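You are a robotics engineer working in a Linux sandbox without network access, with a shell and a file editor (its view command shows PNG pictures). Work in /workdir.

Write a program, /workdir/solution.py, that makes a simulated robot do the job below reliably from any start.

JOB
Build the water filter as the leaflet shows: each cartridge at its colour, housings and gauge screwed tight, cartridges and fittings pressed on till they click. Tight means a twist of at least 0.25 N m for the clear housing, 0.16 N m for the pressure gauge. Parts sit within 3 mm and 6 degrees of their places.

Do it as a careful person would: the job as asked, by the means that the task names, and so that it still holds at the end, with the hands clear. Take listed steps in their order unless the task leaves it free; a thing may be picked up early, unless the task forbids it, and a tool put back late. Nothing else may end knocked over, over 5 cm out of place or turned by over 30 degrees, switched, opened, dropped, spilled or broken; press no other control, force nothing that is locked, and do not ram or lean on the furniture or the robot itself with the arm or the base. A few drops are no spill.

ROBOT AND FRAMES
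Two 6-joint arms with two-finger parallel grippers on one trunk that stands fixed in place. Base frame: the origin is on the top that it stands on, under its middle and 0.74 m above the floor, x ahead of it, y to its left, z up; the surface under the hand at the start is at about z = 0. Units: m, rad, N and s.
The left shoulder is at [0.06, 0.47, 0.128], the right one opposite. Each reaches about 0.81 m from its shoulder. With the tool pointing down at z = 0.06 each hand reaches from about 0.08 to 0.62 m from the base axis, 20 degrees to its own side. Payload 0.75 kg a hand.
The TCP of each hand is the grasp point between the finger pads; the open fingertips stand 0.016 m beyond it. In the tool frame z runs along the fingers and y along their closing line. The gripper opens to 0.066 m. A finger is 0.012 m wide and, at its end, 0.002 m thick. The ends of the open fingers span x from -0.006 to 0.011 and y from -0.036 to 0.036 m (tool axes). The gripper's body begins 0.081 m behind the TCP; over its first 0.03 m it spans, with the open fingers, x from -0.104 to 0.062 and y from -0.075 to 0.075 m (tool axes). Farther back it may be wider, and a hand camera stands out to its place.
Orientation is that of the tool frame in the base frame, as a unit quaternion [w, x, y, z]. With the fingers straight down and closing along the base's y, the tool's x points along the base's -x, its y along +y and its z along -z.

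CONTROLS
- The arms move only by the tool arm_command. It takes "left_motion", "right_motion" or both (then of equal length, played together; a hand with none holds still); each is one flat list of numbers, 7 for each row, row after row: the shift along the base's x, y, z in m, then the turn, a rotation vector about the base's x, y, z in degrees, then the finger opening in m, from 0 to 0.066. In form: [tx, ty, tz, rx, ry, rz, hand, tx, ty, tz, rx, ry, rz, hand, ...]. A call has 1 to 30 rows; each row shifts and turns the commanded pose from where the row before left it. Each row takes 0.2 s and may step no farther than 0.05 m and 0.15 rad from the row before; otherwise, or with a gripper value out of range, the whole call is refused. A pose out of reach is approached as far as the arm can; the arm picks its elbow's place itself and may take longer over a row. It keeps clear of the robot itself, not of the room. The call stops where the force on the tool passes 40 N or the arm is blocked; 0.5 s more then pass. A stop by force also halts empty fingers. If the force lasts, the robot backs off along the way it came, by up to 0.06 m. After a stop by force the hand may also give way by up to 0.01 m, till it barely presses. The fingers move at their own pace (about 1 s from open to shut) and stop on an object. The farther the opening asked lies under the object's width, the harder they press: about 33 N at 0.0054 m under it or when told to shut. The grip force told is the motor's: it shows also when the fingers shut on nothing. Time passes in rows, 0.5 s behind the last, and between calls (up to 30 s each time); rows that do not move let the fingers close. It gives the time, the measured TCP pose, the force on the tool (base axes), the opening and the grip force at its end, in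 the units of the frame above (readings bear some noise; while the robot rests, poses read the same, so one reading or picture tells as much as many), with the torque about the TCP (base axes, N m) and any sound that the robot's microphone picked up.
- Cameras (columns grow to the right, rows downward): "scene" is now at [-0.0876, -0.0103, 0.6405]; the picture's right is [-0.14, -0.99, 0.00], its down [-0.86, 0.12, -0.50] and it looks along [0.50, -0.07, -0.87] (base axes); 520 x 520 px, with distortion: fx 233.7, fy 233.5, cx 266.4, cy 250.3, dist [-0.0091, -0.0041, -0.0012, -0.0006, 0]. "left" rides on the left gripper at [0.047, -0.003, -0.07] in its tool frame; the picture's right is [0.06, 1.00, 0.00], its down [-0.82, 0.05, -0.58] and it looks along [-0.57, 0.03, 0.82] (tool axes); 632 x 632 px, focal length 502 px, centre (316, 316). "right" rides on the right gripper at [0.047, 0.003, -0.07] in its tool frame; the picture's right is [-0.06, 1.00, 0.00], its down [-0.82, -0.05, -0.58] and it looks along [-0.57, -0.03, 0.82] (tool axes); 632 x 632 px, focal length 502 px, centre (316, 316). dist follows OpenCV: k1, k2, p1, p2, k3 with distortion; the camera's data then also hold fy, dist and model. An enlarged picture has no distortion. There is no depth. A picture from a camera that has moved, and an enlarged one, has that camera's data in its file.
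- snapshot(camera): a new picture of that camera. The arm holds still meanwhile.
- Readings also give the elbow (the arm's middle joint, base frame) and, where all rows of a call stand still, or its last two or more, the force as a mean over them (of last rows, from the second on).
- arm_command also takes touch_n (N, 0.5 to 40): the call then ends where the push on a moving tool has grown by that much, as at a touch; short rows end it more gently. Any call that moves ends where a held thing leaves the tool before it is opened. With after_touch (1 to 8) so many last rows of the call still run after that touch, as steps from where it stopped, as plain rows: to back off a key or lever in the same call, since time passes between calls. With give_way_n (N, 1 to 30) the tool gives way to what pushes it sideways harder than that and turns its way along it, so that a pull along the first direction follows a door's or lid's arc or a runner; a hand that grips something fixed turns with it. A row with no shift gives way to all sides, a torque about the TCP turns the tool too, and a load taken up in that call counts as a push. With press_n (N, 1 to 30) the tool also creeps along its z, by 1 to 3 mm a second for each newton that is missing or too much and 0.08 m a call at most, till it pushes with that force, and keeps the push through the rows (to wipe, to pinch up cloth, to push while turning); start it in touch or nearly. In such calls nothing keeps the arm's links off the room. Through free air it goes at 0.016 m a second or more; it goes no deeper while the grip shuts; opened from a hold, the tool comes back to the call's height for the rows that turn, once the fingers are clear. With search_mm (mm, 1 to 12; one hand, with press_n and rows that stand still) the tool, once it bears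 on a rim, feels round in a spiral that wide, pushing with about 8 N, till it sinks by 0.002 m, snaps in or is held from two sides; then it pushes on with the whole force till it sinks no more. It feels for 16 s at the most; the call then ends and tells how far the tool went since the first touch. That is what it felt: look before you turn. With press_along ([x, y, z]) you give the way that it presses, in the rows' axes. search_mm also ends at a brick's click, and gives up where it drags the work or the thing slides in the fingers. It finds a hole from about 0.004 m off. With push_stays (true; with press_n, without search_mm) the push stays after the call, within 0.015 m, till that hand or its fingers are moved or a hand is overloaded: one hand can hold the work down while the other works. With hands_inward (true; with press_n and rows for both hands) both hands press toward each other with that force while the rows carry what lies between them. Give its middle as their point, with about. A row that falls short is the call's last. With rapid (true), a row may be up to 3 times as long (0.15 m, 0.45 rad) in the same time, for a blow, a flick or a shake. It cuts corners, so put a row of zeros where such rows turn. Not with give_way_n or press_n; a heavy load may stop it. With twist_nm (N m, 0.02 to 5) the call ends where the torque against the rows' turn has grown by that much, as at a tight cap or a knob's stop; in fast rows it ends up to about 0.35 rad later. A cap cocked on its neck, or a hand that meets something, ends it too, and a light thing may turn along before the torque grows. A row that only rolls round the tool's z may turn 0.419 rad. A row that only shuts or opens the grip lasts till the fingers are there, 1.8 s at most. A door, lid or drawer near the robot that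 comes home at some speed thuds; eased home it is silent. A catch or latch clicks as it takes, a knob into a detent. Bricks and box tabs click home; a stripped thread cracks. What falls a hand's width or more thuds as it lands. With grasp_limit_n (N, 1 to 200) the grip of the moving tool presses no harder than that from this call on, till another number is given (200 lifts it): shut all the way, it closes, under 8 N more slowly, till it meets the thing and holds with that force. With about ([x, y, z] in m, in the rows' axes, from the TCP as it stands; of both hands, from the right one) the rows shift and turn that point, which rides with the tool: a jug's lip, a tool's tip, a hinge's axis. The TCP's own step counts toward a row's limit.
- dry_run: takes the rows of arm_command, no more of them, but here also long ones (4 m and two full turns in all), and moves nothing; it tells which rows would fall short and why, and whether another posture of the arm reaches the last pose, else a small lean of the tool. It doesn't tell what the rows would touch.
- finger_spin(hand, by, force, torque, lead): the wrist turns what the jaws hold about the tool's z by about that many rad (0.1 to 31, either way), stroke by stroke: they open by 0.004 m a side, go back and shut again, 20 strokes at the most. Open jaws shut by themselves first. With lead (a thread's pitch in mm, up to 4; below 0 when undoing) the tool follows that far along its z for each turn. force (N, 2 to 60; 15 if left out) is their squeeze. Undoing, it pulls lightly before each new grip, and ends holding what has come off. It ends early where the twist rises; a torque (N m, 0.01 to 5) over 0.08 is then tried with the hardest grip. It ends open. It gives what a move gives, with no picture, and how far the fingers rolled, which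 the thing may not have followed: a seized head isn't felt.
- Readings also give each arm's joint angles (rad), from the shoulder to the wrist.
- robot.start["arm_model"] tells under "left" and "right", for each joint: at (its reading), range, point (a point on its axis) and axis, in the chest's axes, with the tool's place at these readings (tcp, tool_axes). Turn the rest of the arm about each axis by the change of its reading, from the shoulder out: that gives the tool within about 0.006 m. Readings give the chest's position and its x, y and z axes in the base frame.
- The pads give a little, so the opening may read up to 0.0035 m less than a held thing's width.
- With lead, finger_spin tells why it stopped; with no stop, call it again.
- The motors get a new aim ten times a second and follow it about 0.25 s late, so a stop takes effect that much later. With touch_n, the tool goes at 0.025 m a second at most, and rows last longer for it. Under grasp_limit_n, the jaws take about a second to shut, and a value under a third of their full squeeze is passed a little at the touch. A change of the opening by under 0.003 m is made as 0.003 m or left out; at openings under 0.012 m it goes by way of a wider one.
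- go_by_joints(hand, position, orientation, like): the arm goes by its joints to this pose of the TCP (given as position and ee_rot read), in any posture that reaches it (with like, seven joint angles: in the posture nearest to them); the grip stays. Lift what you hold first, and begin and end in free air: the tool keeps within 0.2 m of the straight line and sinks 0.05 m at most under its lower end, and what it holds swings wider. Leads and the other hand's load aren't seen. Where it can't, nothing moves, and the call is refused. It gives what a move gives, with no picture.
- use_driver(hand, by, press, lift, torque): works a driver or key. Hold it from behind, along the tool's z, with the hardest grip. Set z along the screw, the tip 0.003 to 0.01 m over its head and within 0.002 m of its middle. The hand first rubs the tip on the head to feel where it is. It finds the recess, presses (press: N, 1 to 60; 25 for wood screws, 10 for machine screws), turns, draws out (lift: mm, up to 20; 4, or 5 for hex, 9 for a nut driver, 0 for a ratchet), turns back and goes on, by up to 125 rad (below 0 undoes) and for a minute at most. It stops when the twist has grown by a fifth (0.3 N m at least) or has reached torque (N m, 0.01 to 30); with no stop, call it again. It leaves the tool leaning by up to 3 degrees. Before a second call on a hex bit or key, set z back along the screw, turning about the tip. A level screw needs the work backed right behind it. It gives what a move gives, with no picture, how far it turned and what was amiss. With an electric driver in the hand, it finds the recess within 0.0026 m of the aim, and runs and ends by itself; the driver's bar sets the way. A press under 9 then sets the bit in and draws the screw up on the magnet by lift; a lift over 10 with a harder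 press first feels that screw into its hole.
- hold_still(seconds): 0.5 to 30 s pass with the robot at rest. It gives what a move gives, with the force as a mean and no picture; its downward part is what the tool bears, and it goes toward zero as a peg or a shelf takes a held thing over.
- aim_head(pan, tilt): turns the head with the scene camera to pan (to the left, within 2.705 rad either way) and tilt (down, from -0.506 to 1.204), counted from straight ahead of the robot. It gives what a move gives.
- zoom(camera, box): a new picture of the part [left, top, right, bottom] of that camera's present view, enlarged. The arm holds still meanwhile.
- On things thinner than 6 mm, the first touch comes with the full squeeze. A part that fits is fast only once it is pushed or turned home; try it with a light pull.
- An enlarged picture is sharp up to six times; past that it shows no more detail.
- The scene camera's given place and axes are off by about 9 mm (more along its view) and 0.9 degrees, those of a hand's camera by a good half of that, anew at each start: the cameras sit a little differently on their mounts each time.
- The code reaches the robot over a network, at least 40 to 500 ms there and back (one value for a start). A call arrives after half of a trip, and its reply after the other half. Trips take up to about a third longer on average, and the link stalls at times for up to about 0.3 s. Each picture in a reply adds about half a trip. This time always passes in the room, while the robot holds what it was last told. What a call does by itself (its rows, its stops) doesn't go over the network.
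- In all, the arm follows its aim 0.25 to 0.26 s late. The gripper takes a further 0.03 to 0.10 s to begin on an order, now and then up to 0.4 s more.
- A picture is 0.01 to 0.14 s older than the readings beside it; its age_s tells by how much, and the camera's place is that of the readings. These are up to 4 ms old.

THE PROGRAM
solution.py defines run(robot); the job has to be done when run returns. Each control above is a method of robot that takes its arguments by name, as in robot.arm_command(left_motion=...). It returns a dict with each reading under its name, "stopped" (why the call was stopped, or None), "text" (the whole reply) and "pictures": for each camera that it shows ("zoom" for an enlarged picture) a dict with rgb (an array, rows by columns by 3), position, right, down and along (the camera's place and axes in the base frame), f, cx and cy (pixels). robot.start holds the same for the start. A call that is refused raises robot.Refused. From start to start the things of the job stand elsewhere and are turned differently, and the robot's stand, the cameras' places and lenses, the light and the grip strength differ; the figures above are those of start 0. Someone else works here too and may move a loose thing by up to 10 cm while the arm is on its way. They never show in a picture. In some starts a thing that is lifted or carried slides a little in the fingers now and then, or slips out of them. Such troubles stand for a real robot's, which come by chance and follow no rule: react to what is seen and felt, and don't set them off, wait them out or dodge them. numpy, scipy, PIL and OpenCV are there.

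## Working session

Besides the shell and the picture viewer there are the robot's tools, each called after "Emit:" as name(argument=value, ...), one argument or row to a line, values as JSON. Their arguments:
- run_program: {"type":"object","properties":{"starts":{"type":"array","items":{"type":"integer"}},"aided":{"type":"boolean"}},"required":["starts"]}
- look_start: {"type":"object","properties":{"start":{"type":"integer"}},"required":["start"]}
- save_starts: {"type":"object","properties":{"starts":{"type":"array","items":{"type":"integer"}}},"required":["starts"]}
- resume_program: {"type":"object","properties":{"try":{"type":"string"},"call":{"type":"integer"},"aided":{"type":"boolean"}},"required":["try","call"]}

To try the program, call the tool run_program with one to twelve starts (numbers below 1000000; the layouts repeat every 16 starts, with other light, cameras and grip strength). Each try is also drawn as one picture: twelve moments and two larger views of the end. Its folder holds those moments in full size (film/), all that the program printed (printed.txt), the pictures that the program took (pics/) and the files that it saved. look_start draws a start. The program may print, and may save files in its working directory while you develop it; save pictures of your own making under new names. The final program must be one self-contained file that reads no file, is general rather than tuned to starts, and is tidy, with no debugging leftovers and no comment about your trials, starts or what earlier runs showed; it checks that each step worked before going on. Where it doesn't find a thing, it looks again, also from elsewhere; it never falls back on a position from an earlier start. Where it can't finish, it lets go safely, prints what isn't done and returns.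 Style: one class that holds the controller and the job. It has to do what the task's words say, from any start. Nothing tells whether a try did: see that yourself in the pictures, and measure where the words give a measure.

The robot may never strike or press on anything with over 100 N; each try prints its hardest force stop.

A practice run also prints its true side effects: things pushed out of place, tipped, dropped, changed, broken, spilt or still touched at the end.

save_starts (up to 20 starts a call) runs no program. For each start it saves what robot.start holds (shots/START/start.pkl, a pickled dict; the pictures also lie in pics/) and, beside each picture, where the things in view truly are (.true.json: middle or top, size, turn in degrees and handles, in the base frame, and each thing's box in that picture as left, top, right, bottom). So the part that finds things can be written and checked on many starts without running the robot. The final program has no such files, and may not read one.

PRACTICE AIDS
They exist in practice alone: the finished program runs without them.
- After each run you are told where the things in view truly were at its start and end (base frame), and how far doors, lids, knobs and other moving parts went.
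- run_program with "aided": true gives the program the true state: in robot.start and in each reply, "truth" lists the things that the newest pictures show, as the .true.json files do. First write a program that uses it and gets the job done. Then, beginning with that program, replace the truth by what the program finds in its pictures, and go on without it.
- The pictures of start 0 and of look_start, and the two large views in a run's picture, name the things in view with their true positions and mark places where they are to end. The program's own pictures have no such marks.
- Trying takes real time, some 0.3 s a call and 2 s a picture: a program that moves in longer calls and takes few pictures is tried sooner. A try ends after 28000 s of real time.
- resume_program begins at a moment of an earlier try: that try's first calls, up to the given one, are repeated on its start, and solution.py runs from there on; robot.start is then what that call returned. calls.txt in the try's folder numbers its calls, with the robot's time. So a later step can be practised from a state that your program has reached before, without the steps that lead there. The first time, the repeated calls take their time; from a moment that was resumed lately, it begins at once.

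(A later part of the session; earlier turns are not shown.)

```bash
cd /workdir; cat src/d_arm.py src/f_planning.py
```

```text
# ---------------------------------------------------------------- the robot at work

class Setback(Exception):
    """A step did not go as planned."""


class FilterBuilder:
    def __init__(self, robot):
        self.robot = robot
        self.reading = dict(robot.start)
        self.arms = [self.new_arm('left', -1), self.new_arm('right', 1)]
        self.scene_fix = np.eye(4)
        self.tiles = self.base_box = self.base = self.leaflet = None
        self.parts, self.last_places, self.vantages, self.backdrops = [], [], [], []
        self.clicked = False

    def new_arm(self, hand, side):
        """An arm's state: `told` is the arm as its readings have it, `errors` its calibration."""
        stand = pose([0.06, -0.47 * side, 0.128])
        arm = SimpleNamespace(hand=hand, side=side, stand=stand, told=SimpleNamespace(side=side, stand=stand),
                              errors=np.zeros((3, 6)), opening=WIDEST, parked=False, wood=None, shunned=[],
                              load=None, grip=None, hold=None, source=None)
        self.forget_aim(arm)
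        return arm

    # ------------------------------------------------------------ moving

    def call(self, control, **arguments):
        try:
            reply = getattr(self.robot, control)(**arguments)
        except self.robot.Refused as refusal:
            raise Setback(f'{control} was refused: {refusal}') from refusal
        self.reading.update(reply)
        return reply

    def read(self, arm):
        return pose(self.reading[arm.hand + '_position'],
                    Rotation.from_quat(np.roll(self.reading[arm.hand + '_ee_rot'], -1)).as_matrix())

    def joints(self, arm):
        return inverse(arm.told, self.read(arm)) + arm.errors[0]

    def tool(self, arm):
        return forward(arm, self.joints(arm))

    def width(self, arm):
        return self.reading[arm.hand + '_grip_width']

    def forget_aim(self, arm):
        arm.aim, arm.bias = self.read(arm), np.zeros(6)

    def send(self, arm, rows, **options):
        """Plays rows. A stop or a short row leaves the robot's aim where the hand is, and a press shifts it there."""
        arm.parked = False
        for i in range(0, len(rows), 30):
            reply = self.call('arm_command', **{arm.hand + '_motion': np.ravel(rows[i:i + 30]).tolist()}, **options)
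            self.listen(arm, reply['text'].partition('heard:')[2].partition('\n')[0])
            stopped = reply['stopped'] or ('out of reach' if 'out of reach' in reply['text'] else None)
            if stopped:
                self.forget_aim(arm)
                return stopped
        if 'press_n' in options:
            arm.aim = pose(origin(self.read(arm)), arm.aim[:3, :3])
        return None

    def listen(self, arm, heard):
        """Notes a click; a pop tells that the push fit under the hand has come undone."""
        for sound in re.findall('snap|click|pop', heard):
            self.clicked = sound != 'pop'
            for part in self.parts:
                if sound == 'pop' and part.kind not in ('ring', *THREADS) and norm((part.T - self.tool(arm))[:2, 3]) < 0.035:
                    part.fast = part.done = False

    def wait(self, arm, rows=1, **options):
        return self.send(arm, [[0] * 6 + [arm.opening]] * rows, **options)

    def fingers(self, arm, opening):
        arm.opening = opening
        self.wait(arm)

    def press(self, arm, force, **options):
        """Presses straight down and eases off again."""
        self.wait(arm, 12, press_n=force, press_along=[0, 0, -1], **options)
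        if force > 5:
            self.wait(arm, 5, press_n=3, press_along=[0, 0, -1])

    def roll(self, arm, angle, step=0.41, **options):
        """Turns the wrist alone, clockwise seen from behind; tells why it stopped early, if it did."""
        count = 1 + int(abs(angle) / step)
        row = [0, 0, 0, *np.degrees(arm.aim[:3, 2] * angle / count), arm.opening]
        arm.aim = spun(arm.aim, angle)
        return self.send(arm, [row] * count, **options)

    def twist(self, arm):
        return -self.read(arm)[:3, 2] @ self.reading[arm.hand + '_wrist_torque']

    def lag(self, arm):
        return inverse(arm.told, arm.aim) - inverse(arm.told, self.read(arm))

    def move(self, arm, *goals, step=0.04, tries=3):
        """Moves through the goals, leading each joint by its sag and by its friction play."""
        path = joint_path(arm, self.joints(arm), goals, step)
        lag, aims = self.lag(arm), [arm.aim]
        for q, way in zip(path[1:], np.diff(path, axis=0)):
            lag = lag + (arm.bias + np.sign(way) * PLAY - lag) * ramp(abs(way), 0, rad(0.06)) ** 2
            aims.append(forward(arm.told, q - arm.errors[0] + lag))
        arm.aim = aims[-1]
        stopped = self.send(arm, [[*row, arm.opening] for row in rows_through(np.array(aims), step)])
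        if stopped and tries and ('out of reach' in stopped or 'left the tool' in stopped and not arm.load):
            nearest = norm(inverse(arm, np.array(goals)) - self.joints(arm), axis=1).argmin()
            self.move(arm, *goals[nearest:], step=step, tries=tries - 1)
            return
        if stopped:
            arm.shunned.append(goals[-1])
            raise Setback(f'the {arm.hand} arm stopped: {stopped}')
        lag = self.lag(arm)
        arm.bias = np.clip(arm.bias, lag - PLAY, lag + PLAY)
        if step <= 0.008:
            sliding = (self.joints(arm) - path[0]) * np.sign(way) > rad(0.15)
            arm.bias[sliding] = (lag - np.sign(way) * PLAY)[sliding]

    def settle(self, arm, goal, aside=0.001, upright=0.0012, tries=10):
        """Brings the load's foot, or else the fingertips, to where the goal has them; gives the error that is left.
        Small errors are trimmed by the elbow and the wrist alone, which have the least play."""
        point, errors = origin(arm.hold) if arm.load else FINGERTIPS, []
        while True:
            q = self.joints(arm)
            points = place(forward(arm, q + 1e-4 * np.eye(7, 6)), point)[:, 0]
            errors.append(error := points[6] - place(goal, point)[0])
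            leeway = max(len(errors) / 4, 1)
            stuck = len(errors) > 2 and norm(error) > 0.0025 and norm(error - errors[-3]) < 0.001
            if (norm(error[:2]) < leeway * aside and abs(error[2]) < leeway * upright or len(errors) > tries
                    or stuck or self.reading[arm.hand + '_ft_force'][2] > 7 and error[2] > upright):
                return error
            if norm(error) > 0.008 or lean(inv(goal) @ self.tool(arm)) > rad(2.5):
                self.move(arm, goal, step=0.004)
            else:
                slopes = (points[2:5] - points[6]).T / 1e-4
                first = int(abs(error[2]) < 0.7 * upright)
                q[2 + first:5] -= 0.9 * np.linalg.solve(slopes[:3 - first, first:], error[:3 - first])
                self.move(arm, forward(arm, q), step=0.003)

    # ------------------------------------------------------------ planning

    def shapes(self, *skipped):
        return np.vstack([np.zeros((0, 9))] + [moved(part.T, part.model.shape) for part in self.others(*skipped)])

    def others(self, *skipped):
        return [part for part in self.parts if not any(part is other for other in skipped)]

    def gaps(self, points, *skipped):
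        """Each point's distance from the room and its things, up to 0.03 m; the top and the plate may be come close to."""
        flat = points.reshape(-1, 3)
        x, y, z = place(inv(self.leaflet), flat).T
        board = np.max([0.8 * (LEAFLET_SLOPE * z - x), -y - 0.03, y - LEAFLET_WIDTH], 0)
        gap = np.min([z + 0.013, SILL - x, board, gap_to_box(flat, shifted(self.base, -0.013 * Z), PLATE)], 0).clip(None, 0.03)
        for shape in [MAST, *(moved(arm.stand, TURRET) for arm in self.arms), *np.split(moved(self.base, BASE.shape), [3, 6, 9]),
                      *(moved(part.T, part.model.shape) for part in self.others(*skipped))]:
            ends, margin = shape[:, :6].reshape(-1, 3), shape[:, 6:8].max() + 0.03
            near = np.flatnonzero(z < ends[:, 2].max() + 0.035)
            near = near[((flat[near] > ends.min(0) - margin) & (flat[near] < ends.max(0) + margin)).all(1)]
            gap[near] = np.minimum(gap[near], gap_to_shape(flat[near], shape))
        return gap.reshape(points.shape[:-1])

    def clearance(self, arm, poses, points, *skipped):
        """For each tool pose, how near these points of the tool and the arm's links come to anything."""
        elbow = elbow_of(arm, inverse(arm, poses))
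        links = np.concatenate([np.linspace(0.3 * origin(arm.stand) + 0.7 * elbow, elbow, 2, axis=-2),
                                np.linspace(elbow, wrist_of(poses), 6, axis=-2)], -2)
        links = [links + 0.035 * way for way in (-Z, X, -X, Y, -Y)]
        return self.gaps(np.concatenate([place(poses, points), *links], -2), *skipped).min(-1)

    def travel(self, arm, goal):
        """Goes to the goal by the shortest of several ways that keeps the arm and its load clear."""
        start, q = self.tool(arm), self.joints(arm)
        points = hand_points(max(arm.opening, self.width(arm)))
        if arm.load:
            points = np.vstack([points, place(arm.hold, arm.load.model.skin), place(arm.hold, circle(0.012))])

        def rising(T, height):
            return [drawn_in(arm, shifted(T, rise * Z)) for rise in np.linspace(0, height - T[2, 3], 4)[1:] if rise > 0.002]

        def route(height, detour):
            up, down = rising(start, height), [*rising(goal, height)[::-1], goal]
            middle = forward(arm, (inverse(arm, [start, *up][-1]) + inverse(arm, down[0])) / 2)
            legs = [up, [drawn_in(arm, shifted(middle, detour)), down[0]], down[1:]]
            poses = forward(arm, joint_path(arm, q, sum(legs, []), 0.018))
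            steps = np.diff(origin(poses), axis=0)
            gap = self.clearance(arm, poses, points, arm.load)
            risk = ((0.03 - np.minimum(gap[1:], gap[:-1])) / 0.008) ** 2 @ norm(steps[:, :2], axis=1)
            barred = gap.min() < min(gap[0], gap[-1], 0.008) - 0.002 or not reaches(arm, poses[len(poses) // 2])
            return norm(steps, axis=1).sum() + risk + 10 * barred + 8 * (1 - reaches(arm, poses).mean()), legs

        heights = np.arange(min(start[2, 3], goal[2, 3]), 0.37, 0.03)
        cost, legs = min((route(height, 0 * Z) for height in heights), key=lambda item: item[0])
        if cost > 10:
            cost, legs = min((route(height, detour) for height in heights[::2] for detour in circle(0.09, 0.03)),
                             key=lambda item: item[0])
        if cost > 10 or not reaches(arm, goal):
            arm.shunned.append(goal)
            raise Setback(f'the {arm.hand} arm has no clear way')
        for leg in filter(None, legs):
            self.move(arm, *leg)

    def park(self, arm):
        if not arm.parked:
            self.travel(arm, self.parking(arm))
            arm.parked = True

    def park_all(self):
        for arm in self.arms:
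            self.park(arm)

    @staticmethod
    def parking(arm):
        return tool_pose([0.24, -0.5 * arm.side, 0.27], 0)

    def burdens(self, arm, part, grasps, opening, standoffs, lift):
        """What each tool pose at a part costs, with its way in and out and a lift; infinite where it is barred."""
        way = np.array([backed(grasps, share * standoffs[:, None]) for share in (0, 0.5, 1)])
        able = reaches(arm, way[::2]).all(0) & reaches(arm, shifted(grasps, lift * Z))
        palm = place(grasps[able], PALM)
        able[able] = np.minimum(palm[..., 2], gap_to_box(palm, self.base, PLATE)).min(-1) > 0.006
        way = way[:, able]
        gap = self.clearance(arm, way, hand_points(opening), part).min(0)
        costs = np.full(able.shape, np.inf)
        costs[able] = np.where(gap > 0.002, (ramp(gap, 0.016, 0) * 3.2) ** 2 + 0.4 * ramp(stretch(arm, way[0]), 0.57, 0.6)
                               + 0.06 * inverse(arm, way[0])[:, 5] ** 2, np.inf)
        for T in arm.shunned:
            costs += 4 * ramp(norm(place(grasps, PALM) - place(T, PALM), axis=-1).mean(-1), 0.09, 0.03)
        return costs

    def grasp_costs(self, arm, part, T, lift=0.015):
        """The cost of every grasp of a part that stands at T, by grip and yaw."""
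        return self.burdens(arm, part, T @ part.model.grasps, part.model.opening, part.model.standoffs, lift)

    @staticmethod
    def pairings(model, taking, giving):
        """Costs by grip, yaw of the grasp, and the part's turn from taking to giving."""
        return np.stack([model.costs + taking + np.roll(giving, -k, 1) for k in range(len(YAWS))], -1)

    def free_spots(self, part):
        """Places on the top in front of or beside the base with room all round."""
        spots = grid(np.arange(0.14, self.base[0, 3] + 0.07, 0.04), np.arange(-0.44, 0.45, 0.04), [0])
        room = self.gaps(spots[:, None] + np.vstack([circle(r, 0.018, 12) for r in (0.01, 0.04)]), part).min(1)
        return spots[(room > 0.015) & (gap_to_box(spots, self.base, PLATE) > 0.06) & (abs(spots[:, 1]) < spots[:, 0] + 0.1)]

    def plan(self, seat):
        """The best next carry toward filling the seat: straight to it, or to a spot where the part can be taken anew."""
        parts = [part for part in self.parts if part.kind == seat.kind and not part.seat]
        if not parts:
            raise Setback(f'no loose {seat.kind} is in sight')
        if all(lean(part.T) > rad(15) for part in parts):
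            return self.plan_righting(parts[0])
        parts = [part for part in parts if lean(part.T) <= rad(15)]
        model, T, plans = parts[0].model, self.base @ seat.T, []
        dropped = seat.entry + 0.008 if seat.kind == 'ring' else 0
        steep = np.where(abs(model.tilts) > model.steepest, np.inf, 0)[:, None]
        giving = [self.grasp_costs(arm, parts[0], shifted(T, dropped * Z), seat.entry + HOVER - dropped) + steep
                  for arm in self.arms]
        takers = [(part, arm, self.grasp_costs(arm, part, part.T)) for part in parts for arm in self.arms]

        def offer(part, arm, costs, target, seat):
            grip, yaw, spin = np.unravel_index(costs.argmin(), costs.shape)
            plans.append(SimpleNamespace(cost=costs.min(), part=part, arm=arm, seat=seat, target=spun(target, YAWS[spin]),
                                         grip=grip_of(model, grip, yaw)))

        keyed = 0 if model.round else np.where(YAWS == 0, 0, np.inf)
        for part, arm, taking in takers:
            offer(part, arm, self.pairings(model, taking, giving[arm.side > 0]) + keyed, T, seat)
        if min(plan.cost for plan in plans) > RELAY_COST + 1 and seat.kind != 'ring':
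            takers = sorted(takers, key=lambda item: self.pairings(model, item[2], np.zeros_like(item[2])).min())[:2]
            for spot in sorted(self.free_spots(parts[0]), key=lambda spot: norm(spot - origin(T)))[:30]:
                there = [self.grasp_costs(arm, takers[0][0], pose(spot)) for arm in self.arms]
                onward = np.min([self.pairings(model, b, a).min((0, 1)) for a, b in zip(there, giving)], 0)
                for part, arm, taking in takers:
                    costs = self.pairings(model, taking, there[arm.side > 0]) + (onward.min() if model.round else onward)
                    offer(part, arm, costs + RELAY_COST, pose(spot), None)
        best = min(plans, key=lambda plan: plan.cost)
        if np.isinf(best.cost):
            raise Setback(f'no grasp brings the {seat.kind} to its place')
        return best

    def plan_righting(self, part):
        """The best carry that stands a fallen part up, or else lays it so that the next carry can."""
        model, grips, options = part.model, list(fallen_grips(part.model, part.T)), []
        tipping = 0.55 * np.arctan(2 * model.shape[0, 6] / model.height)
        for arm, grip in itertools.product(self.arms, grips):
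            taking = self.burdens(arm, part, (part.T @ grip.T)[None, None], grip.opening, np.array([grip.standoff]), 0.02).item()
            for tilt in RIGHTING_TILTS if np.isfinite(taking) else []:
                T = tool_pose(0 * Z, 0, tilt) @ inv(grip.T)
                T = shifted(T, -np.r_[place(T, model.waist * Z)[0, :2], place(T, model.skin)[:, 2].min()])
                miss = abs(lean(T) - lean(model.rests))
                if miss[0] < tipping or miss.min() < rad(10):
                    outlook = 4 * miss[0] / tipping if miss[0] < tipping else 14 + 20 * (T[2, 2] < -0.9) + 10 * miss.min()
                    options.append((taking + outlook + tilt ** 2 + grip.tilt ** 2, arm, grip, T))
        spots = self.free_spots(part)
        frames = spun(pose(spots)[:, None], YAWS)
        standoffs, tilted = np.full(len(spots), 0.06), backed(tool_pose(0.015 * Z, 0, rad(45)), 0.007)
        onward = np.min([self.burdens(arm, part, frames @ tilted, WIDEST, standoffs, 0.02) for arm in self.arms], 0).clip(None, 20)
        best = SimpleNamespace(cost=np.inf)
        for bound, arm, grip, T in sorted(options, key=lambda option: option[0]):
            if bound > best.cost - 2:
                break
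            costs = bound + self.burdens(arm, part, frames @ T @ grip.T, grip.opening, standoffs, 0.03)
            costs += 3 * norm(spots - origin(part.T), axis=1)[:, None]
            if lean(T) > tipping:
                costs += np.roll(onward, -round(heading(-T[:3, 2]) / YAWS[1]), 1)
            if costs.min(initial=np.inf) < best.cost:
                best = SimpleNamespace(cost=costs.min(), part=part, arm=arm, seat=None, grip=grip,
                                       target=frames[np.unravel_index(costs.argmin(), costs.shape)] @ T)
        if np.isinf(best.cost):
            self.lose(part)
            raise Setback(f'no hand can pick up the fallen {part.kind}')
        return best

    def plan_turning(self, part):
        """The arm, the upright grasp and the pose to come from for screwing a part that stands on its thread."""
        options = []
        for arm, tips, tilt in itertools.product(self.arms, THREADS[part.kind].tips, rad([0, 2, 4, 6, 8])):
            yaw = bearing(arm, origin(part.T))
            grasp = backed(tool_pose(origin(part.T) + (tips + 0.008) * Z, yaw, tilt), TIP - 0.008)
            standoff = part.model.height - tips + 0.024
            starts = backed(tool_pose(origin(grasp), yaw, rad(np.arange(0, 41, 8))), standoff)
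            sweep = self.gaps(place(spun(grasp, YAWS), hand_points(part.model.width + SLACK, 9)), part).min()
            if reaches(arm, grasp) and reaches(arm, starts).any() and sweep > 0.002:
                cost = 0.5 * np.degrees(tilt) - 10 * tips + 6 * ramp(sweep, 0.009, 0.002) + stretch(arm, grasp)
                options.append((cost, arm, inv(part.T) @ grasp, inv(part.T) @ starts[np.argmax(stretch(arm, starts) < REACH - 0.004)]))
        if not options:
            raise Setback(f'no hand can turn the {part.kind}')
        return min(options, key=lambda option: option[0])[1:]

    def plan_push(self, part, point, opening, yaw_costs=0):
        """The arm and the tool pose that put the fingertips on this point from above."""
        tilts = TILTS[:7, None]
        poses = backed(tool_pose(point, YAWS, tilts), TIP) @ pose(-PAD * X)
        costs = np.array([self.burdens(arm, part, shifted(poses, 0.02 * Z), opening, np.full(len(tilts), 0.04), 0)
                          + (tilts / 0.2) ** 2 + yaw_costs for arm in self.arms])
        if np.isinf(costs.min()):
            raise Setback(f'no hand can push the {part.kind} home')
        side, tilt, yaw = np.unravel_index(costs.argmin(), costs.shape)
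        return self.arms[side], poses[tilt, yaw]
```

```bash
cd /workdir; cat src/e_seeing.py
```

```text
    # ------------------------------------------------------------ seeing with the hands

    @staticmethod
    def camera_pose(arm, view, errors):
        """Where a hand's camera truly was, given the errors of the joints, its mount and the arm's stand."""
        true = SimpleNamespace(side=arm.side, stand=nudged(arm.told.stand, errors[2]))
        return forward(true, view.joints + errors[0]) @ view.mount @ nudged(np.eye(4), errors[1])

    def mount_view(self, arm, view):
        """Places a hand's view by the arm's calibration and masks the fingers out."""
        view.T, fingers = self.camera_pose(arm, view, arm.errors), np.zeros_like(view.open)
        for side in (-1, 1):
            points = finger_points(view.width, side, 9)
            cover(fingers, project(view, place(forward(arm, view.joints + arm.errors[0]), points[points[:, 2] > -0.045])))
        view.open = 1 - cv2.dilate(fingers, np.ones((15, 15), 'u1'))
        return develop(view)

    def look(self, arm):
        """A view from the hand at rest."""
        self.wait(arm, 2)
        view = make_view(self.call('snapshot', camera=arm.hand)['pictures'][arm.hand], arm.wood)
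        arm.wood = view.wood
        view.joints, view.mount, view.width = inverse(arm.told, self.read(arm)), inv(self.read(arm)) @ view.T, self.width(arm)
        return self.mount_view(arm, view)

    def viewpoints(self, arm, targets, yaws, tilts, heights):
        """The safe tool poses, at these heights, from which the hand's camera looks at one of the targets."""
        index, yaw, tilt, height = grid(range(len(targets)), rad(yaws), rad(tilts), heights).T
        target = np.array(targets)[index.astype(int)]
        T = tool_pose(target, bearing(arm, target) + yaw, tilt)
        eye, along = place(T, CAMERA)[:, 0], T[:, :3, :3] @ CAMERA_AXIS
        T = shifted(T, target - eye - along * ((2 * target[:, 2] - eye[:, 2] - height) / along[:, 2])[:, None])
        T = T[reaches(arm, T) & (norm(T[:, :2, 3], axis=1) > 0.17)]
        return T[self.clearance(arm, T, hand_points(WIDEST)) > 0.028]

    def look_from(self, arm, T):
        arm.opening = WIDEST
        self.travel(arm, T)
        return self.look(arm)

    def register(self, view, shift, tilt):
        """Where the base shows in a view whose camera is only roughly placed."""
        T, _ = search(view, BASE, self.base, [2.5 * shift, 2.5 * shift, 0, 0, 0, 2 * tilt])
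        return refine(view, BASE, T, [shift] * 3 + [tilt] * 3, widths=(14, 10, 6, 4, 2))

    def adjust(self, arm, views, fingers=None):
        """Fits an arm's errors so that its views show the base, and the fingers, where they are; gives the views it trusts."""
        views = [view for view in views if view.quality > max(0.22, 0.6 * max(other.quality for other in views))]
        if not views:
            return views
        spreads = np.array([[0.02, 0.01, 0.01, 0.04, 0.04, 0.04], [0.005] * 3 + [0.008] * 3,
                            [0.02, 0.02, 0.005, 0.005, 0.005, 0.03]])
        stack = SimpleNamespace(joints=np.array([view.joints for view in views]), mount=views[0].mount)

        def misfits(x):
            errors = x.reshape(3, 6) * spreads
            own = misfit(views[0], fingers, np.eye(4), stack.mount @ nudged(np.eye(4), errors[1])) if fingers else []
            return np.concatenate([x, own, *(misfit(view, view.matches, self.base, camera)
                                             for view, camera in zip(views, self.camera_pose(arm, stack, errors)))])

        x = (arm.errors / spreads).ravel()
        for scale in (20, 0.7):
            x = least_squares(misfits, x, loss='soft_l1', f_scale=scale, max_nfev=15).x
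        arm.errors = x.reshape(3, 6) * spreads
        arm.stand = nudged(arm.told.stand, arm.errors[2])
        return views

    @staticmethod
    def find_fingers(views):
        """The fingers' edges in the mean of several views, where all else is blurred; they tell how the camera sits."""
        view = develop(SimpleNamespace(**{**vars(views[0]), 'T': views[0].mount, 'open': np.ones_like(views[0].open),
                                          'rgb': sum(view.rgb.astype('f4') for view in views) / len(views)}))
        T, quality = max((fit(view, FINGERS, pose(shift * Z), [[0.016, 0.016, 0.005, 0, 0, 0]], [0.003] * 3 + [0.008] * 3)
                          for shift in np.linspace(-0.018, 0.018, 5)), key=lambda item: item[1])
        return match(view, FINGERS, T, 2) if quality > 0.35 else None

    def calibrate(self, arm):
        """Views the base from very different postures to learn where the arm's tool and camera truly are."""
        targets = origin(self.base) + 0.04 * Z - arm.side * np.outer([0, 0.07, 0.14], Y)
        poses = self.viewpoints(arm, targets, [0, 30, -30, 60, -60, 90, -90, 120, -120], [0, 15, -20], [0.26, 0.22, 0.18])
        postures, picked = inverse(arm, poses) * [3, 3, 3, 1.5, 1.5, 0.7], [0]
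        while len(picked) < 24:
            picked.append(norm(postures[:, None] - postures[picked], axis=2).min(1).argmax())
        views = []

        def take_in(view, T):
            view.plain.quality = edge_score(view, edges_of(view, BASE, T), T, 1)
            view.plain.matches = match(view, BASE, T, 2)

        for first, *rest in (picked[:12], picked[12:]):
            for i in [first, *sorted(rest, key=lambda i: abs(postures[i, 5]))]:
                with suppress(Setback):
                    view = self.look_from(arm, poses[i])
                    take_in(view, self.register(view, 0.02, 0.05))
                    views.append(view.plain)
                    self.adjust(arm, views)
            fingers = len(views) > 7 and self.find_fingers(views)
            if fingers and len(self.adjust(arm, views, fingers)) > 3:
                for _ in range(2):
                    for view in (self.mount_view(arm, view) for view in views):
                        take_in(view, fit(view, BASE, self.base, [[0.004, 0.004, 0, 0, 0, 0]], [0.002] * 3 + [0.005] * 3)[0])
                    trusted = self.adjust(arm, views, fingers)
                if len(trusted) > 6:
                    return
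        raise Setback(f'the {arm.hand} camera does not see the base and the fingers well enough')

    def assembly(self):
        """A model of the base with the parts that are finished on it."""
        done = [part for part in self.parts if part.done]
        whole = model(np.vstack([BASE.shape, *(moved(inv(self.base) @ part.T, part.model.shape) for part in done)]),
                      [], sum((part.model.rims for part in done), BASE.rims), BASE.lines)
        return whole, self.shapes(*done)

    def base_in(self, view):
        """The base as this view has it, which takes up what the calibration leaves."""
        whole, others = self.assembly()
        hidden = np.zeros_like(view.open)
        for part in (arm.load for arm in self.arms if arm.load):
            if part.kind == 'ring':
                hidden[view.tints['red'] > 0.3] = 1
            else:
                hidden |= silhouette(view, moved(part.T, part.model.shape))
        view.open = view.open * (1 - cv2.dilate(hidden, np.ones((5, 5), 'u1')))
        if shown(view, whole, self.base, others) < 35:
            return self.base
        T, quality = fit(view, whole, self.base, [[0.004, 0.004, 0, 0, 0, 0], [0.015, 0.015, 0, 0, 0, 0.045]],
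                         [0.002, 0.002, 0.001, 0.002, 0.002, 0.005], others=others)
        return T if quality > 0.3 else self.base

    # ------------------------------------------------------------ seeing from the head

    def scene_view(self, box):
        view = make_view(self.call('zoom', camera='scene', box=[float(edge) for edge in box])['pictures']['zoom'])
        view.T = self.scene_fix @ view.T
        return develop(view)

    def find_base(self):
        """Finds the base, which from then on fixes the frame, and the leaflet."""
        for pan, tilt in [(0, 1.05), (0.15, 0.95), (-0.15, 1.15)]:
            self.call('aim_head', pan=pan, tilt=tilt)
            wide = develop(make_view(self.call('snapshot', camera='scene')['pictures']['scene']))
            self.base = self.search_base(wide)
            middle = project(wide, origin(self.base) + 0.04 * Z)[0]
            self.base_box = [*middle - 0.29 * wide.f, *middle + 0.29 * wide.f]
            view = self.scene_view(self.base_box)
            seen = self.register(view, 0.008, 0.016)
            if edge_score(view, edges_of(view, BASE, seen), seen, 1) > 0.35:
                break
        else:
            raise Setback('the base is not in sight')
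        self.base = spun(pose(origin(seen) * [1, 1, 0]), heading(seen[:3, 0]))
        self.scene_fix = self.base @ inv(seen)
        wide.T = self.scene_fix @ wide.T
        corners = project(wide, np.array([[0.2, 0.57, 0], [0.2, -0.57, 0], [0.7, 0, 0.13], [-0.02, 0, 0]]))
        (left, _), (right, _), (_, top), (_, bottom) = corners.clip(0, len(wide.open))
        self.tiles = [[x, top, x + bottom - top, bottom] for x in (left, right - bottom + top)]
        view = self.scene_view(self.tiles[0])
        poses = nudged(self.base, grid(np.arange(0.1, 0.3, 0.003), np.arange(-0.05, 0.25, 0.003), *[[0]] * 4))
        self.leaflet = poses[colour_score(view, LEAFLET, poses).argmax()]

    @staticmethod
    def search_base(view):
        poses = nudged(np.eye(4), grid(np.arange(0.1, 0.6, 0.01), np.arange(-0.3, 0.3, 0.01), [0], [0], [0],
                                       rad(np.arange(-30, 31, 6))))
        return search(view, BASE, poses[colour_score(view, BASE, poses).argmax()], [0.02, 0.02, 0, 0, 0, 0.08])[0]

    def follow_base(self):
        """Notes where the base has been pushed to, with the parts on it."""
        self.park_all()
        whole, others = self.assembly()
        T, quality = fit(self.scene_view(self.base_box), whole, self.base, [[0.004, 0.004, 0, 0, 0, 0.02], [0.1, 0.1, 0, 0, 0, 0.3]],
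                         [0.003, 0.003, 0, 0, 0, 0.015], others=others)
        if quality > 0.3:
            for part in self.parts:
                if part.seat:
                    part.T = T @ inv(self.base) @ part.T
            self.base = T

    def missing(self):
        return [kind for kind in PARTS
                if sum(p.kind == kind for p in self.parts) < sum(step.kind == kind for step in STEPS)]

    def occupant(self, seat):
        return next((part for part in self.parts if part.seat is seat), None)

    def still_there(self, part, views):
        """Whether a view shows the part at its place, or none could show it."""
        others = self.shapes(part)
        shares = [shown(view, part.model, part.T, others) / len(edges_of(view, part.model, part.T)[0]) for view in views]
        view = views[int(np.argmax(shares))]
        return max(shares) < 0.4 or search(view, part.model, part.T, [0.01, 0.01, 0, 0, 0, 0], others=others)[1] > 0.25

    def lose(self, part):
        """Forgets a part, to be looked for anew."""
        self.parts = self.others(part)
        self.last_places = [place(part.T, part.model.skin).mean(0) * [1, 1, 0], *self.last_places[:1]]

    def explained(self, view, plate=('white', 'grey')):
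        """A copy of a view without the colours of the known parts, and without these colours of the base."""
        view = SimpleNamespace(**{**vars(view), 'tints': dict(view.tints)})
        explain(view, [place(self.base, grid([-0.07, 0.07], [-0.19, 0.19], [0, 0.033])), *map(skin, moved(self.base, BASE.shape))], plate)
        explain(view, map(skin, np.vstack([MAST[:2], self.shapes()])))
        return view

    def detect(self, views, barred=()):
        """Adds the missing parts that these views show standing on the top, away from the barred places; gives them."""
        views, known = [self.explained(view) for view in views], len(self.parts)
        spots = np.where((self.gaps(SPOTS + 0.02 * Z) > 0.008) & (SPOTS[..., 1] > self.base[1, 3] - BENCH), 1, np.nan)[..., None] * SPOTS
        for kind in self.missing():
            found = [item for view in views for item in spot(view, PARTS[kind], spots + REST_HEIGHT * Z * (kind == 'ring'), 5, self.shapes())]
            for T, quality in sorted(found, key=lambda item: -item[1]):
                taken = [*barred, *(part.T for part in self.parts)]
                if quality > 0.3 and kind in self.missing() and all(norm((T - other)[:2, 3]) > 0.025 for other in taken):
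                    self.parts.append(new_part(kind, T))
                    for view in views:
                        explain(view, map(skin, moved(T, PARTS[kind].shape)))
        return self.parts[known:]

    def suspects(self, views, backdrops):
        """The likeliest places where these views show a thing that is not accounted for."""
        spots = SPOTS + 2 * PLATE[2] * Z * (gap_to_box(SPOTS + 0.01 * Z, self.base, PLATE) < 0)[..., None]
        found = [item for view, backdrop in zip(views, backdrops)
                 for item in oddities(self.explained(view, ['grey' if backdrop else 'odd']), spots, backdrop)
                 if self.gaps(item[1] + 0.015 * Z) > 0.004 and (backdrop or item[1][1] > self.base[1, 3] - BENCH)]
        return [near for _, near in sorted(found, key=lambda item: -item[0])[:4]]

    def identify(self, view, near):
        """Adds the missing part that a hand's view shows near this place: standing, fallen or on its seat."""
        found, edge = [], gap_to_box(near * [1, 1, 0] + PLATE[2] * Z, self.base, PLATE)[0]
        view = self.explained(view, ['wood'])
        for kind in self.missing():
            looks = PARTS[kind]
            floors = itertools.compress([0, 2 * PLATE[2], REST_HEIGHT], [edge > -0.016, edge < 0.02, edge > 0 and kind == 'ring'])
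            for floor, rest in itertools.product(floors, looks.rests if self.backdrops else looks.rests[:1]):
                T, quality = settle_in(view, looks, shifted(rest, [*near[:2], floor]), 0.024, self.around())
                T, uneven = read_end(view, looks, T)
                if self.gaps(place(T, looks.skin)).min() > -0.007:
                    found.append((merit(view, looks, T, quality) - 2 * max(uneven - 0.05, 0) * (abs(T[2, 2]) > 0.95), new_part(kind, T)))
            for seat in STEPS:
                part = new_part(kind, self.base @ seat.T, seat)
                if seat.kind == kind and not self.occupant(seat) and norm(origin(part.T)[:2] - near[:2]) < 0.04:
                    quality = self.view_seat(view, part)
                    found.append((merit(view, looks, part.T, quality) + 0.1, part))
        best, part = max(found, key=lambda item: item[0], default=(0, None))
        if best > 0.62:
            self.parts.append(part)

    def examine(self, near, doubtful=None):
        """Looks for the missing parts at and round a place; a doubtful part there must show itself anew."""
        view = self.look_over(near + (doubtful.model.height / 2 if doubtful else 0.01) * Z)
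        if view:
            self.parts = self.others(doubtful)
            self.identify(view, near)
        if view and self.missing():
            standing = self.detect([view])
            self.parts = self.others(*standing)
            for other in [origin(part.T) for part in standing] + self.suspects([view], [None]):
                self.identify(view, other)

    def look_over(self, target):
        """A view of a place from a hand that gets there, and from a new side each time."""
        options = [(rank + 0.5 * (arm.side * target[1] > 0) + 20 * sum(norm(origin(T - old)) < 0.04 for old in self.vantages), arm, T)
                   for arm in self.arms
                   for rank, T in enumerate(self.viewpoints(arm, [target], [0, 60, -60], [-15, 5, 25], [0.24, 0.2]))]
        for _, arm, T in sorted(options, key=lambda option: option[0])[:4]:
            self.vantages.append(T)
            with suppress(Setback):
                self.park(self.arms[arm.side < 0])
                return self.look_from(arm, T)
        return None

    def survey(self, *wanted):
        """Brings the places of the loose parts up to date. The hands check what the head has newly found,
        and search the whole top for a wanted part that it does not see."""
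        views = [self.scene_view(box) for box in self.tiles]
        for part in self.parts:
            if not part.seat and not self.still_there(part, views):
                self.lose(part)
        checked = []
        while self.missing() and len(checked) < 5 and (found := self.detect(views, checked)):
            for part in found:
                if self.backdrops or not part.model.round:
                    checked.append(part.T)
                    self.examine(place(part.T, part.model.skin).mean(0) * [1, 1, 0], part)
        for near in self.last_places + self.suspects(views, self.backdrops) if self.missing() else []:
            if self.missing():
                self.examine(near)
        eye = origin(views[0].T) * [1, 1, 0]
        hidden = [(origin(p.T) + 0.15 * (origin(p.T) - eye)) * [1, 1, 0] for p in self.parts if p.model.height > 0.05]
        for near in hidden + list(grid([0.12, 0.3, 0.48], [-0.42, -0.14, 0.14, 0.42], [0])):
            if set(self.missing()) & set(wanted):
                self.examine(near)
        self.backdrops = self.backdrops or [view.plain for view in views]
        self.park_all()

    # ------------------------------------------------------------ seeing a part from close by

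    def around(self, *skipped):
        return np.vstack([self.shapes(*skipped), moved(self.base, BASE.shape)])

    def locate(self, view, part):
        """Finds a part near its known place."""
        others, spreads = self.around(part), freedom(part.model, part.T)
        T, quality = search(view, part.model, part.T, [0.014, 0.014, 0, 0, 0, 5 * spreads[5]], others=others)
        if quality < 0.2:
            self.lose(part)
            raise Setback(f'the {part.kind} is not where it was')
        T = refine(view, part.model, T, spreads, others=others)
        part.T, _ = read_end(view, part.model, T)
        if part.T is not T:
            raise Setback(f'the {part.kind} lies the other way round')

    def check_hold(self, arm, view):
        """Finds how the load lies in the fingers now."""
        self.check_grip(arm)
        part, tool = arm.load, self.tool(arm)
        T, spin = tool @ arm.hold, int(part.kind == 'elbow')
        ahead = np.cross(tool[:3, 1], T[:3, 2])
        frame = pose(place(tool, np.array([PAD, 0, 0.01]))[0], np.c_[ahead, np.cross(T[:3, 2], ahead), T[:3, 2]])
        ring = part.kind == 'ring'
        ranges = [[0.0015, 0.001, 0.002, 0, 0, 0], [0.0015, 0.001, 0.008, 0, 0, 0],
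                  [0.004, 0.001, 0.004, 0, 0.1, 0] if ring else [0.0015, 0.001, 0.008, 0, 0.1, 0.1 * spin],
                  [0.002, 0.001, 0.004, 0, 0.1 if spin else 0.4, 0.6 * spin], [0.004, 0, 0.3 * part.model.height, 0, 0.15, 0]]
        T, quality = fit(view, part.model if spin else part.model.core, T, ranges,
                         [0.001, 0.0007, 0.002, 0.03 if ring else 0.005, 0.02, 0.05 * spin], frame)
        if quality < 0.1:
            raise Setback(f'the {part.kind} does not lie in the fingers as it should')
        arm.hold, part.T = inv(tool) @ T, T

    def view_seat(self, view, part):
        """Finds how a part sits on its seat; tells how well the view shows it there."""
        home, spin = self.base_in(view) @ part.seat.T, 0 if part.model.round else 1
        if part.kind == 'ring':
            way, tilt, offset, height = grid(YAWS, rad([0, 8, 16, 22, 28, 34]), [0, 0.003, 0.006, 0.01], np.arange(0, 0.023, 0.003)).T
            low = np.c_[np.cos(way), np.sin(way), 0 * way]
            poses = nudged(home, np.c_[low * offset[:, None] + np.outer(height, Z), np.cross(Z, low) * tilt[:, None]])
            poses = poses[(height > 0.028 * np.sin(tilt) - 0.002) & (offset < 0.001 + 0.02 * tilt)]
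            others, edges = self.around(part), edges_of(view, part.model, home)
            rough = edge_scores(view, edges, poses, 4) + colour_score(view, part.model, poses)
            fits = [refine(view, part.model, T, [0.002, 0.002, 0.003, 0.1, 0.1, 0], others=others, widths=(10, 6, 3, 2))
                    for T in poses[np.argsort(-rough)[:24:4]]]
            fits = [refine(view, part.model, home, [0.0004] * 3 + [0.005] * 3, others=others, widths=(6, 3, 2))] + [
                T for T in fits if place(inv(home) @ T, circle(0.028))[:, 2].min() > -0.003]
            qualities = [score(view, part.model, T[None], others=others)[0] + 0.12 * (T is fits[0]) for T in fits]
            T, quality = fits[int(np.argmax(qualities))], max(qualities)
        else:
            T, quality = fit(view, part.model, shifted(home, 0.006 * Z), [[aside, aside, 0.009, 0, 0, 0.4 * spin] for aside in (0.001, 0.006)],
                             [0.0003, 0.0003, 0.004, 0.003, 0.003, 0.05 * spin], others=self.around(part))
        part.T = self.base @ part.seat.T @ inv(home) @ T
        return quality

    def inspect(self, arm, part):
        """Looks at a part on its seat, from above if need be; gives its pose in the seat's frame."""
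        if self.view_seat(self.look(arm), part) < 0.2:
            view = self.look_over(origin(part.T) + part.model.height / 2 * Z)
            if not view or self.view_seat(view, part) < 0.15:
                if not part.fast:
                    self.lose(part)
                    raise Setback(f'the {part.kind} is not on its seat')
                part.T = self.base @ part.seat.T
        return inv(self.base @ part.seat.T) @ part.T
```

```bash
cd /workdir; cat src/g_job.py
```

```text
    # ------------------------------------------------------------ handling

    def close_in(self, arm, start, goal):
        """Goes from start to goal in ever slower stages; gives the error that is left."""
        way = forward(arm, joint_path(arm, inverse(arm, start), [goal], 0.001))
        self.move(arm, way[len(way) // 8], way[-min(17, len(way) // 2)])
        self.move(arm, way[-5], step=0.006)
        return self.settle(arm, goal, aside=0.0015)

    def approach(self, arm, part, grasp, start, opening):
        """Brings the open fingers round a part by sight; grasp and start are tool poses in the part's frame."""
        arm.opening = opening
        for _ in range(3):
            self.travel(arm, drawn_in(arm, part.T @ start))
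            before = origin(part.T)
            self.locate(self.look(arm), part)
            if norm(origin(part.T) - before) < 0.008:
                break
        if norm(self.close_in(arm, drawn_in(arm, part.T @ start), part.T @ grasp)) > 0.005:
            arm.shunned.append(part.T @ grasp)
            self.move(arm, drawn_in(arm, part.T @ start))
            raise Setback(f'the fingers did not get round the {part.kind}')

    def holds(self, arm, width):
        return -0.005 < self.width(arm) - width < 0.004 and self.width(arm) > 0.003

    def check_grip(self, arm):
        if not self.holds(arm, arm.grip.width):
            raise Setback(f'the {arm.load.kind} is not in the fingers')

    def take(self, arm, part, grip):
        self.approach(arm, part, grip.T, backed(grip.T, grip.standoff), grip.opening)
        self.fingers(arm, 0)
        arm.load, arm.grip, arm.source, arm.hold = part, grip, part.T, inv(self.tool(arm)) @ part.T
        arm.hold[1, 3] = inv(grip.T)[1, 3]
        self.check_grip(arm)

    def carry(self, arm, target, height):
        """Brings the load to this height over the target and looks at it there; gives the view."""
        for _ in range(3):
            self.travel(arm, drawn_in(arm, shifted(target, height * Z) @ inv(arm.hold)))
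            view, expected = self.look(arm), place(self.tool(arm) @ arm.hold, arm.load.model.skin)
            self.check_hold(arm, view)
            if norm(place(arm.load.T, arm.load.model.skin) - expected, axis=1).max() < 0.007:
                break
        return view

    def lower(self, arm, target, height, **tolerances):
        """Lowers the load till its foot is at this height over the target; gives the error that is left."""
        goal = shifted(target, height * Z) @ inv(arm.hold)
        if self.tool(arm)[2, 3] > goal[2, 3] + 0.007:
            self.move(arm, shifted(goal, 0.004 * Z), step=0.006)
        return self.settle(arm, goal, **tolerances)

    def withdraw(self, arm, start, distance):
        """Lifts the load, or draws the empty hand back along its fingers, slowly till it has come free."""
        way = Z if arm.load else -start[:3, 2]
        for _ in range(4):
            self.move(arm, drawn_in(arm, shifted(start, 0.015 * way)), step=0.006)
            if (origin(self.tool(arm)) - origin(start)) @ way > 0.009:
                break
        if distance:
            self.move(arm, drawn_in(arm, shifted(start, distance * way)))

    def release(self, arm):
        part, grasp = arm.load, self.tool(arm)
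        part.T, arm.load = grasp @ arm.hold, None
        self.fingers(arm, arm.grip.opening)
        self.withdraw(arm, grasp, arm.grip.standoff)

    def set_down(self, arm, target):
        """Sets the load down from over the target."""
        part = arm.load
        self.lower(arm, target, 0.005, aside=0.004, upright=0.002)
        self.press(arm, 1.5)
        self.release(arm)
        part.T = shifted(target, (part.T - target)[:3, 3] * [1, 1, 0])

    def lay_down(self, arm, target):
        """Lifts the load, turns it as the target has it and leaves it there, to be looked for anew."""
        part, lift = arm.load, 0.025 + 0.3 * arm.load.model.height
        self.withdraw(arm, self.tool(arm), lift)
        self.travel(arm, drawn_in(arm, shifted(target, lift * Z) @ inv(arm.hold)))
        self.set_down(arm, target)
        self.lose(part)

    # ------------------------------------------------------------ mounting

    def mount(self, arm, seat, target):
        """Sets the load on its seat and lets go of it."""
        part, on_base = arm.load, inv(self.base) @ target
        for spiral in (3, 4, 5):
            view = self.carry(arm, self.base @ on_base, seat.entry + HOVER + 0.022 * (seat.kind == 'ring'))
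            target = self.base_in(view) @ on_base
            try:
                if self.insert(arm, seat, target, spiral):
                    part.seat = seat
            finally:
                if not part.seat:
                    depth = seat.entry - (inv(target) @ self.tool(arm) @ arm.hold)[2, 3]
                    self.withdraw(arm, self.tool(arm), max(depth, 0) + HOVER)
            if part.seat:
                self.release(arm)
                self.judge(arm, part)
                return
        raise Setback(f'the {seat.kind} does not go onto its seat')

    def insert(self, arm, seat, target, spiral):
        """Lowers the load onto its guide and presses it home unless it has a thread; tells whether it went on."""
        self.lower(arm, target, seat.entry + 0.003, aside=0.0008)
        self.check_grip(arm)
        if seat.kind == 'ring':
            self.lower(arm, target, seat.entry - 0.001, tries=1)
            return True
        if seat.kind == 'housing':
            if self.lower(arm, target, seat.entry - 0.012, aside=0.003, upright=0.004, tries=2)[2] > 0.006:
                self.press(arm, 6, search_mm=6)
            if self.lower(arm, target, 0.018, upright=0.002)[2] > 0.008:
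                return False
            self.press(arm, 3)
            return True
        for feel in ({}, {'search_mm': spiral}):
            self.press(arm, 5, **feel)
            if not self.clicked:
                self.check_hold(arm, self.look(arm))
            if self.clicked or (inv(target) @ arm.load.T)[2, 3] < min(seat.entry, 0.014) - 0.0025:
                if not self.clicked and seat.kind not in THREADS:
                    self.press(arm, PUSH)
                return True
        return False

    def judge(self, arm, part):
        """Looks at a part on its seat and notes whether it is finished."""
        part.fast |= self.clicked
        T = self.inspect(arm, part)
        if part.kind == 'ring':
            part.done = T[2, 3] < 0.002 and lean(T) < rad(4)
        else:
            part.fast |= part.pushes > 2 and T[2, 3] < 0.003
            aligned = part.model.round or abs(heading(T[:3, 0])) < rad(min(3.5 + part.pushes, 5.5))
            part.done = part.fast and aligned and T[2, 3] < 0.004
        if part.done:
            part.T = spun(self.base @ part.seat.T, heading(T[:3, 0]))

    def stroke_ring(self, part):
        """Strokes a ring that hangs askew on its socket outward and down by its high side."""
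        axis, opening = part.T[:3, 2], 0.048
        arm, goal = self.plan_push(part, origin(self.base @ part.seat.T) + 0.007 * Z, opening,
                                   12 * np.cos(YAWS - heading(axis)) ** 2)
        out = goal[:3, 1] * -np.sign(goal[:3, 1] @ axis)
        touch = origin(part.T) + 0.0245 * (out - out @ axis * axis) + 0.006 * axis
        first = shifted(goal, touch + 0.003 * Z - place(goal, FINGERTIPS)[0] - (opening / 2 + 0.001) * out)
        self.reach_down(arm, first, opening)
        rim = shifted(goal, min(0.018, first[2, 3] - goal[2, 3] - 0.007) * Z + 0.001 * out)
        self.move(arm, shifted(first, -0.004 * Z), rim, step=0.003)
        self.settle(arm, goal, aside=0.002, upright=0.002, tries=3)
        self.withdraw(arm, goal, 0.06)
        self.judge(arm, part)

    def push_home(self, part):
        """Pushes a part down its seat with the fingertips."""
        arm, goal = self.plan_push(part, origin(part.T) + (part.model.height + 0.002) * Z, 0.004)
        self.reach_down(arm, goal, 0.004)
        self.press(arm, PUSH)
        part.pushes += 1
        self.withdraw(arm, goal, 0.05)
        self.fingers(arm, part.model.opening)
        self.judge(arm, part)

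    def align(self, part):
        """Takes hold of a fitting on its seat, turns it the right way, and beyond if a click holds it, and presses it home."""
        costs = np.array([part.model.costs + self.grasp_costs(arm, part, part.T, 0) for arm in self.arms])
        if np.isinf(costs.min()):
            raise Setback(f'no hand can take hold of the {part.kind}')
        side, grip, yaw = np.unravel_index(costs.argmin(), costs.shape)
        arm = self.arms[side]
        self.take(arm, part, grip_of(part.model, grip, yaw))
        for share in (3 if part.fast else 1, 1, 1, 1):
            part.T = self.tool(arm) @ arm.hold
            error = heading((inv(self.base @ part.seat.T) @ part.T)[:3, 0])
            if abs(error) > rad(1):
                self.move(arm, spun(part.T, -np.clip(share * error, -0.4, 0.4)) @ inv(arm.hold), step=0.006)
        self.press(arm, PUSH)
        part.pushes += 1
        self.release(arm)
        self.judge(arm, part)

    def reach_down(self, arm, goal, opening):
        start, arm.opening = drawn_in(arm, backed(goal, 0.04)), opening
        self.travel(arm, start)
        self.close_in(arm, start, goal)

    def screw(self, part):
        """Turns a part down its thread, stroke by stroke, till the twist asked for is reached."""
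        arm, grasp, start = self.plan_turning(part)
        on_rim = (inv(self.base @ part.seat.T) @ part.T)[2, 3] > 0.011
        self.approach(arm, part, grasp, start, part.model.opening)
        if on_rim:
            self.fingers(arm, 0)
            self.press(arm, 6, search_mm=3)
        self.fingers(arm, part.model.width + SLACK)
        for _ in range(6):
            self.roll(arm, -STROKE - arm.side * self.joints(arm)[5], twist_nm=0.3)
            self.fingers(arm, 0)
            gripped = self.holds(arm, part.model.width)
            stopped = gripped and self.roll(arm, STROKE - 0.1 - arm.side * self.joints(arm)[5], step=0.09, twist_nm=0.2)
            part.fast = bool(stopped) and self.tighten(arm, THREADS[part.kind].twist)
            self.fingers(arm, part.model.width + SLACK)
            if stopped or not gripped:
                self.move(arm, part.T @ grasp)
            if part.fast or not gripped:
                break
        self.move(arm, part.T @ grasp)
        self.fingers(arm, part.model.opening)
        self.move(arm, drawn_in(arm, part.T @ start))
        self.judge(arm, part)

    def tighten(self, arm, twist):
        """Turns on in small steps; tells whether the wrist comes to bear this twist."""
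        for _ in range(9):
            self.roll(arm, 0.025)
            if self.twist(arm) > twist:
                return True
        return False

    # ------------------------------------------------------------ the job

    def advance(self, seat):
        """Does the next thing that the seat needs."""
        self.clicked = False
        self.follow_base()
        if not self.occupant(seat):
            self.survey(seat.kind)
        part = self.occupant(seat)
        if part:
            finish = {'gauge': self.screw, 'housing': self.screw, 'ring': self.stroke_ring, 'elbow': self.align, 'spout': self.align}
            finish.get(part.kind, self.push_home)(part)
            return
        plan = self.plan(seat)
        self.take(plan.arm, plan.part, plan.grip)
        if lean(plan.part.T) > rad(15):
            self.lay_down(plan.arm, plan.target)
            return
        self.withdraw(plan.arm, self.tool(plan.arm), 0)
        if plan.seat:
            self.mount(plan.arm, seat, plan.target)
        else:
            self.carry(plan.arm, plan.target, HOVER)
            self.set_down(plan.arm, plan.target)

    def filled(self, seat):
        return any(part.seat is seat and part.done for part in self.parts)

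    def free_hands(self):
        """Puts back whatever a hand still holds."""
        for arm in self.arms:
            part = arm.load
            if part and not part.seat and self.width(arm) > 0.003:
                self.lay_down(arm, arm.source)
            elif part:
                self.release(arm)
                if not part.seat:
                    self.lose(part)

    def prepare(self):
        for arm in self.arms:
            self.move(arm, shifted(self.tool(arm), max(0.26 - self.tool(arm)[2, 3], 0) * Z), self.parking(arm))
            arm.parked = True
        self.find_base()
        self.detect([self.scene_view(box) for box in self.tiles])
        for arm in self.arms:
            self.calibrate(arm)
            self.park_all()
        self.parts = []
        self.survey(*PARTS)

    def ordered_steps(self):
        """The leaflet's steps; of like parts, the one that is hardest to reach comes first, while it has no neighbours."""
        def nearness(seat):
            return -min(norm(origin(self.base @ seat.T) - origin(arm.stand)) for arm in self.arms)

        return [seat for _, like in itertools.groupby(STEPS, lambda seat: seat.kind) for seat in sorted(like, key=nearness)]

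    def assemble(self):
        """Works on the first unfinished step till none is left. After too many tries a part that is on its seat
        is left as it is, while an empty seat ends the work."""
        steps = self.ordered_steps()
        tries = [0] * len(steps)
        while due := [i for i, seat in enumerate(steps) if not self.filled(seat) and (tries[i] < PATIENCE or not self.occupant(seat))]:
            if tries[due[0]] == PATIENCE:
                return
            tries[due[0]] += 1
            try:
                self.free_hands()
                self.advance(steps[due[0]])
            except Setback as setback:
                print(f'{steps[due[0]].kind}: {setback}')

    def build(self):
        try:
            self.prepare()
            self.assemble()
        except Setback as setback:
            print(setback)
        for _ in range(3):
            with suppress(Setback):
                self.free_hands()
                self.park_all()
        left = [seat.kind for seat in STEPS if not self.filled(seat)]
        print('Not done: ' + ', '.join(left) if left else 'The filter is built.')


def run(robot):
    FilterBuilder(robot).build()
```

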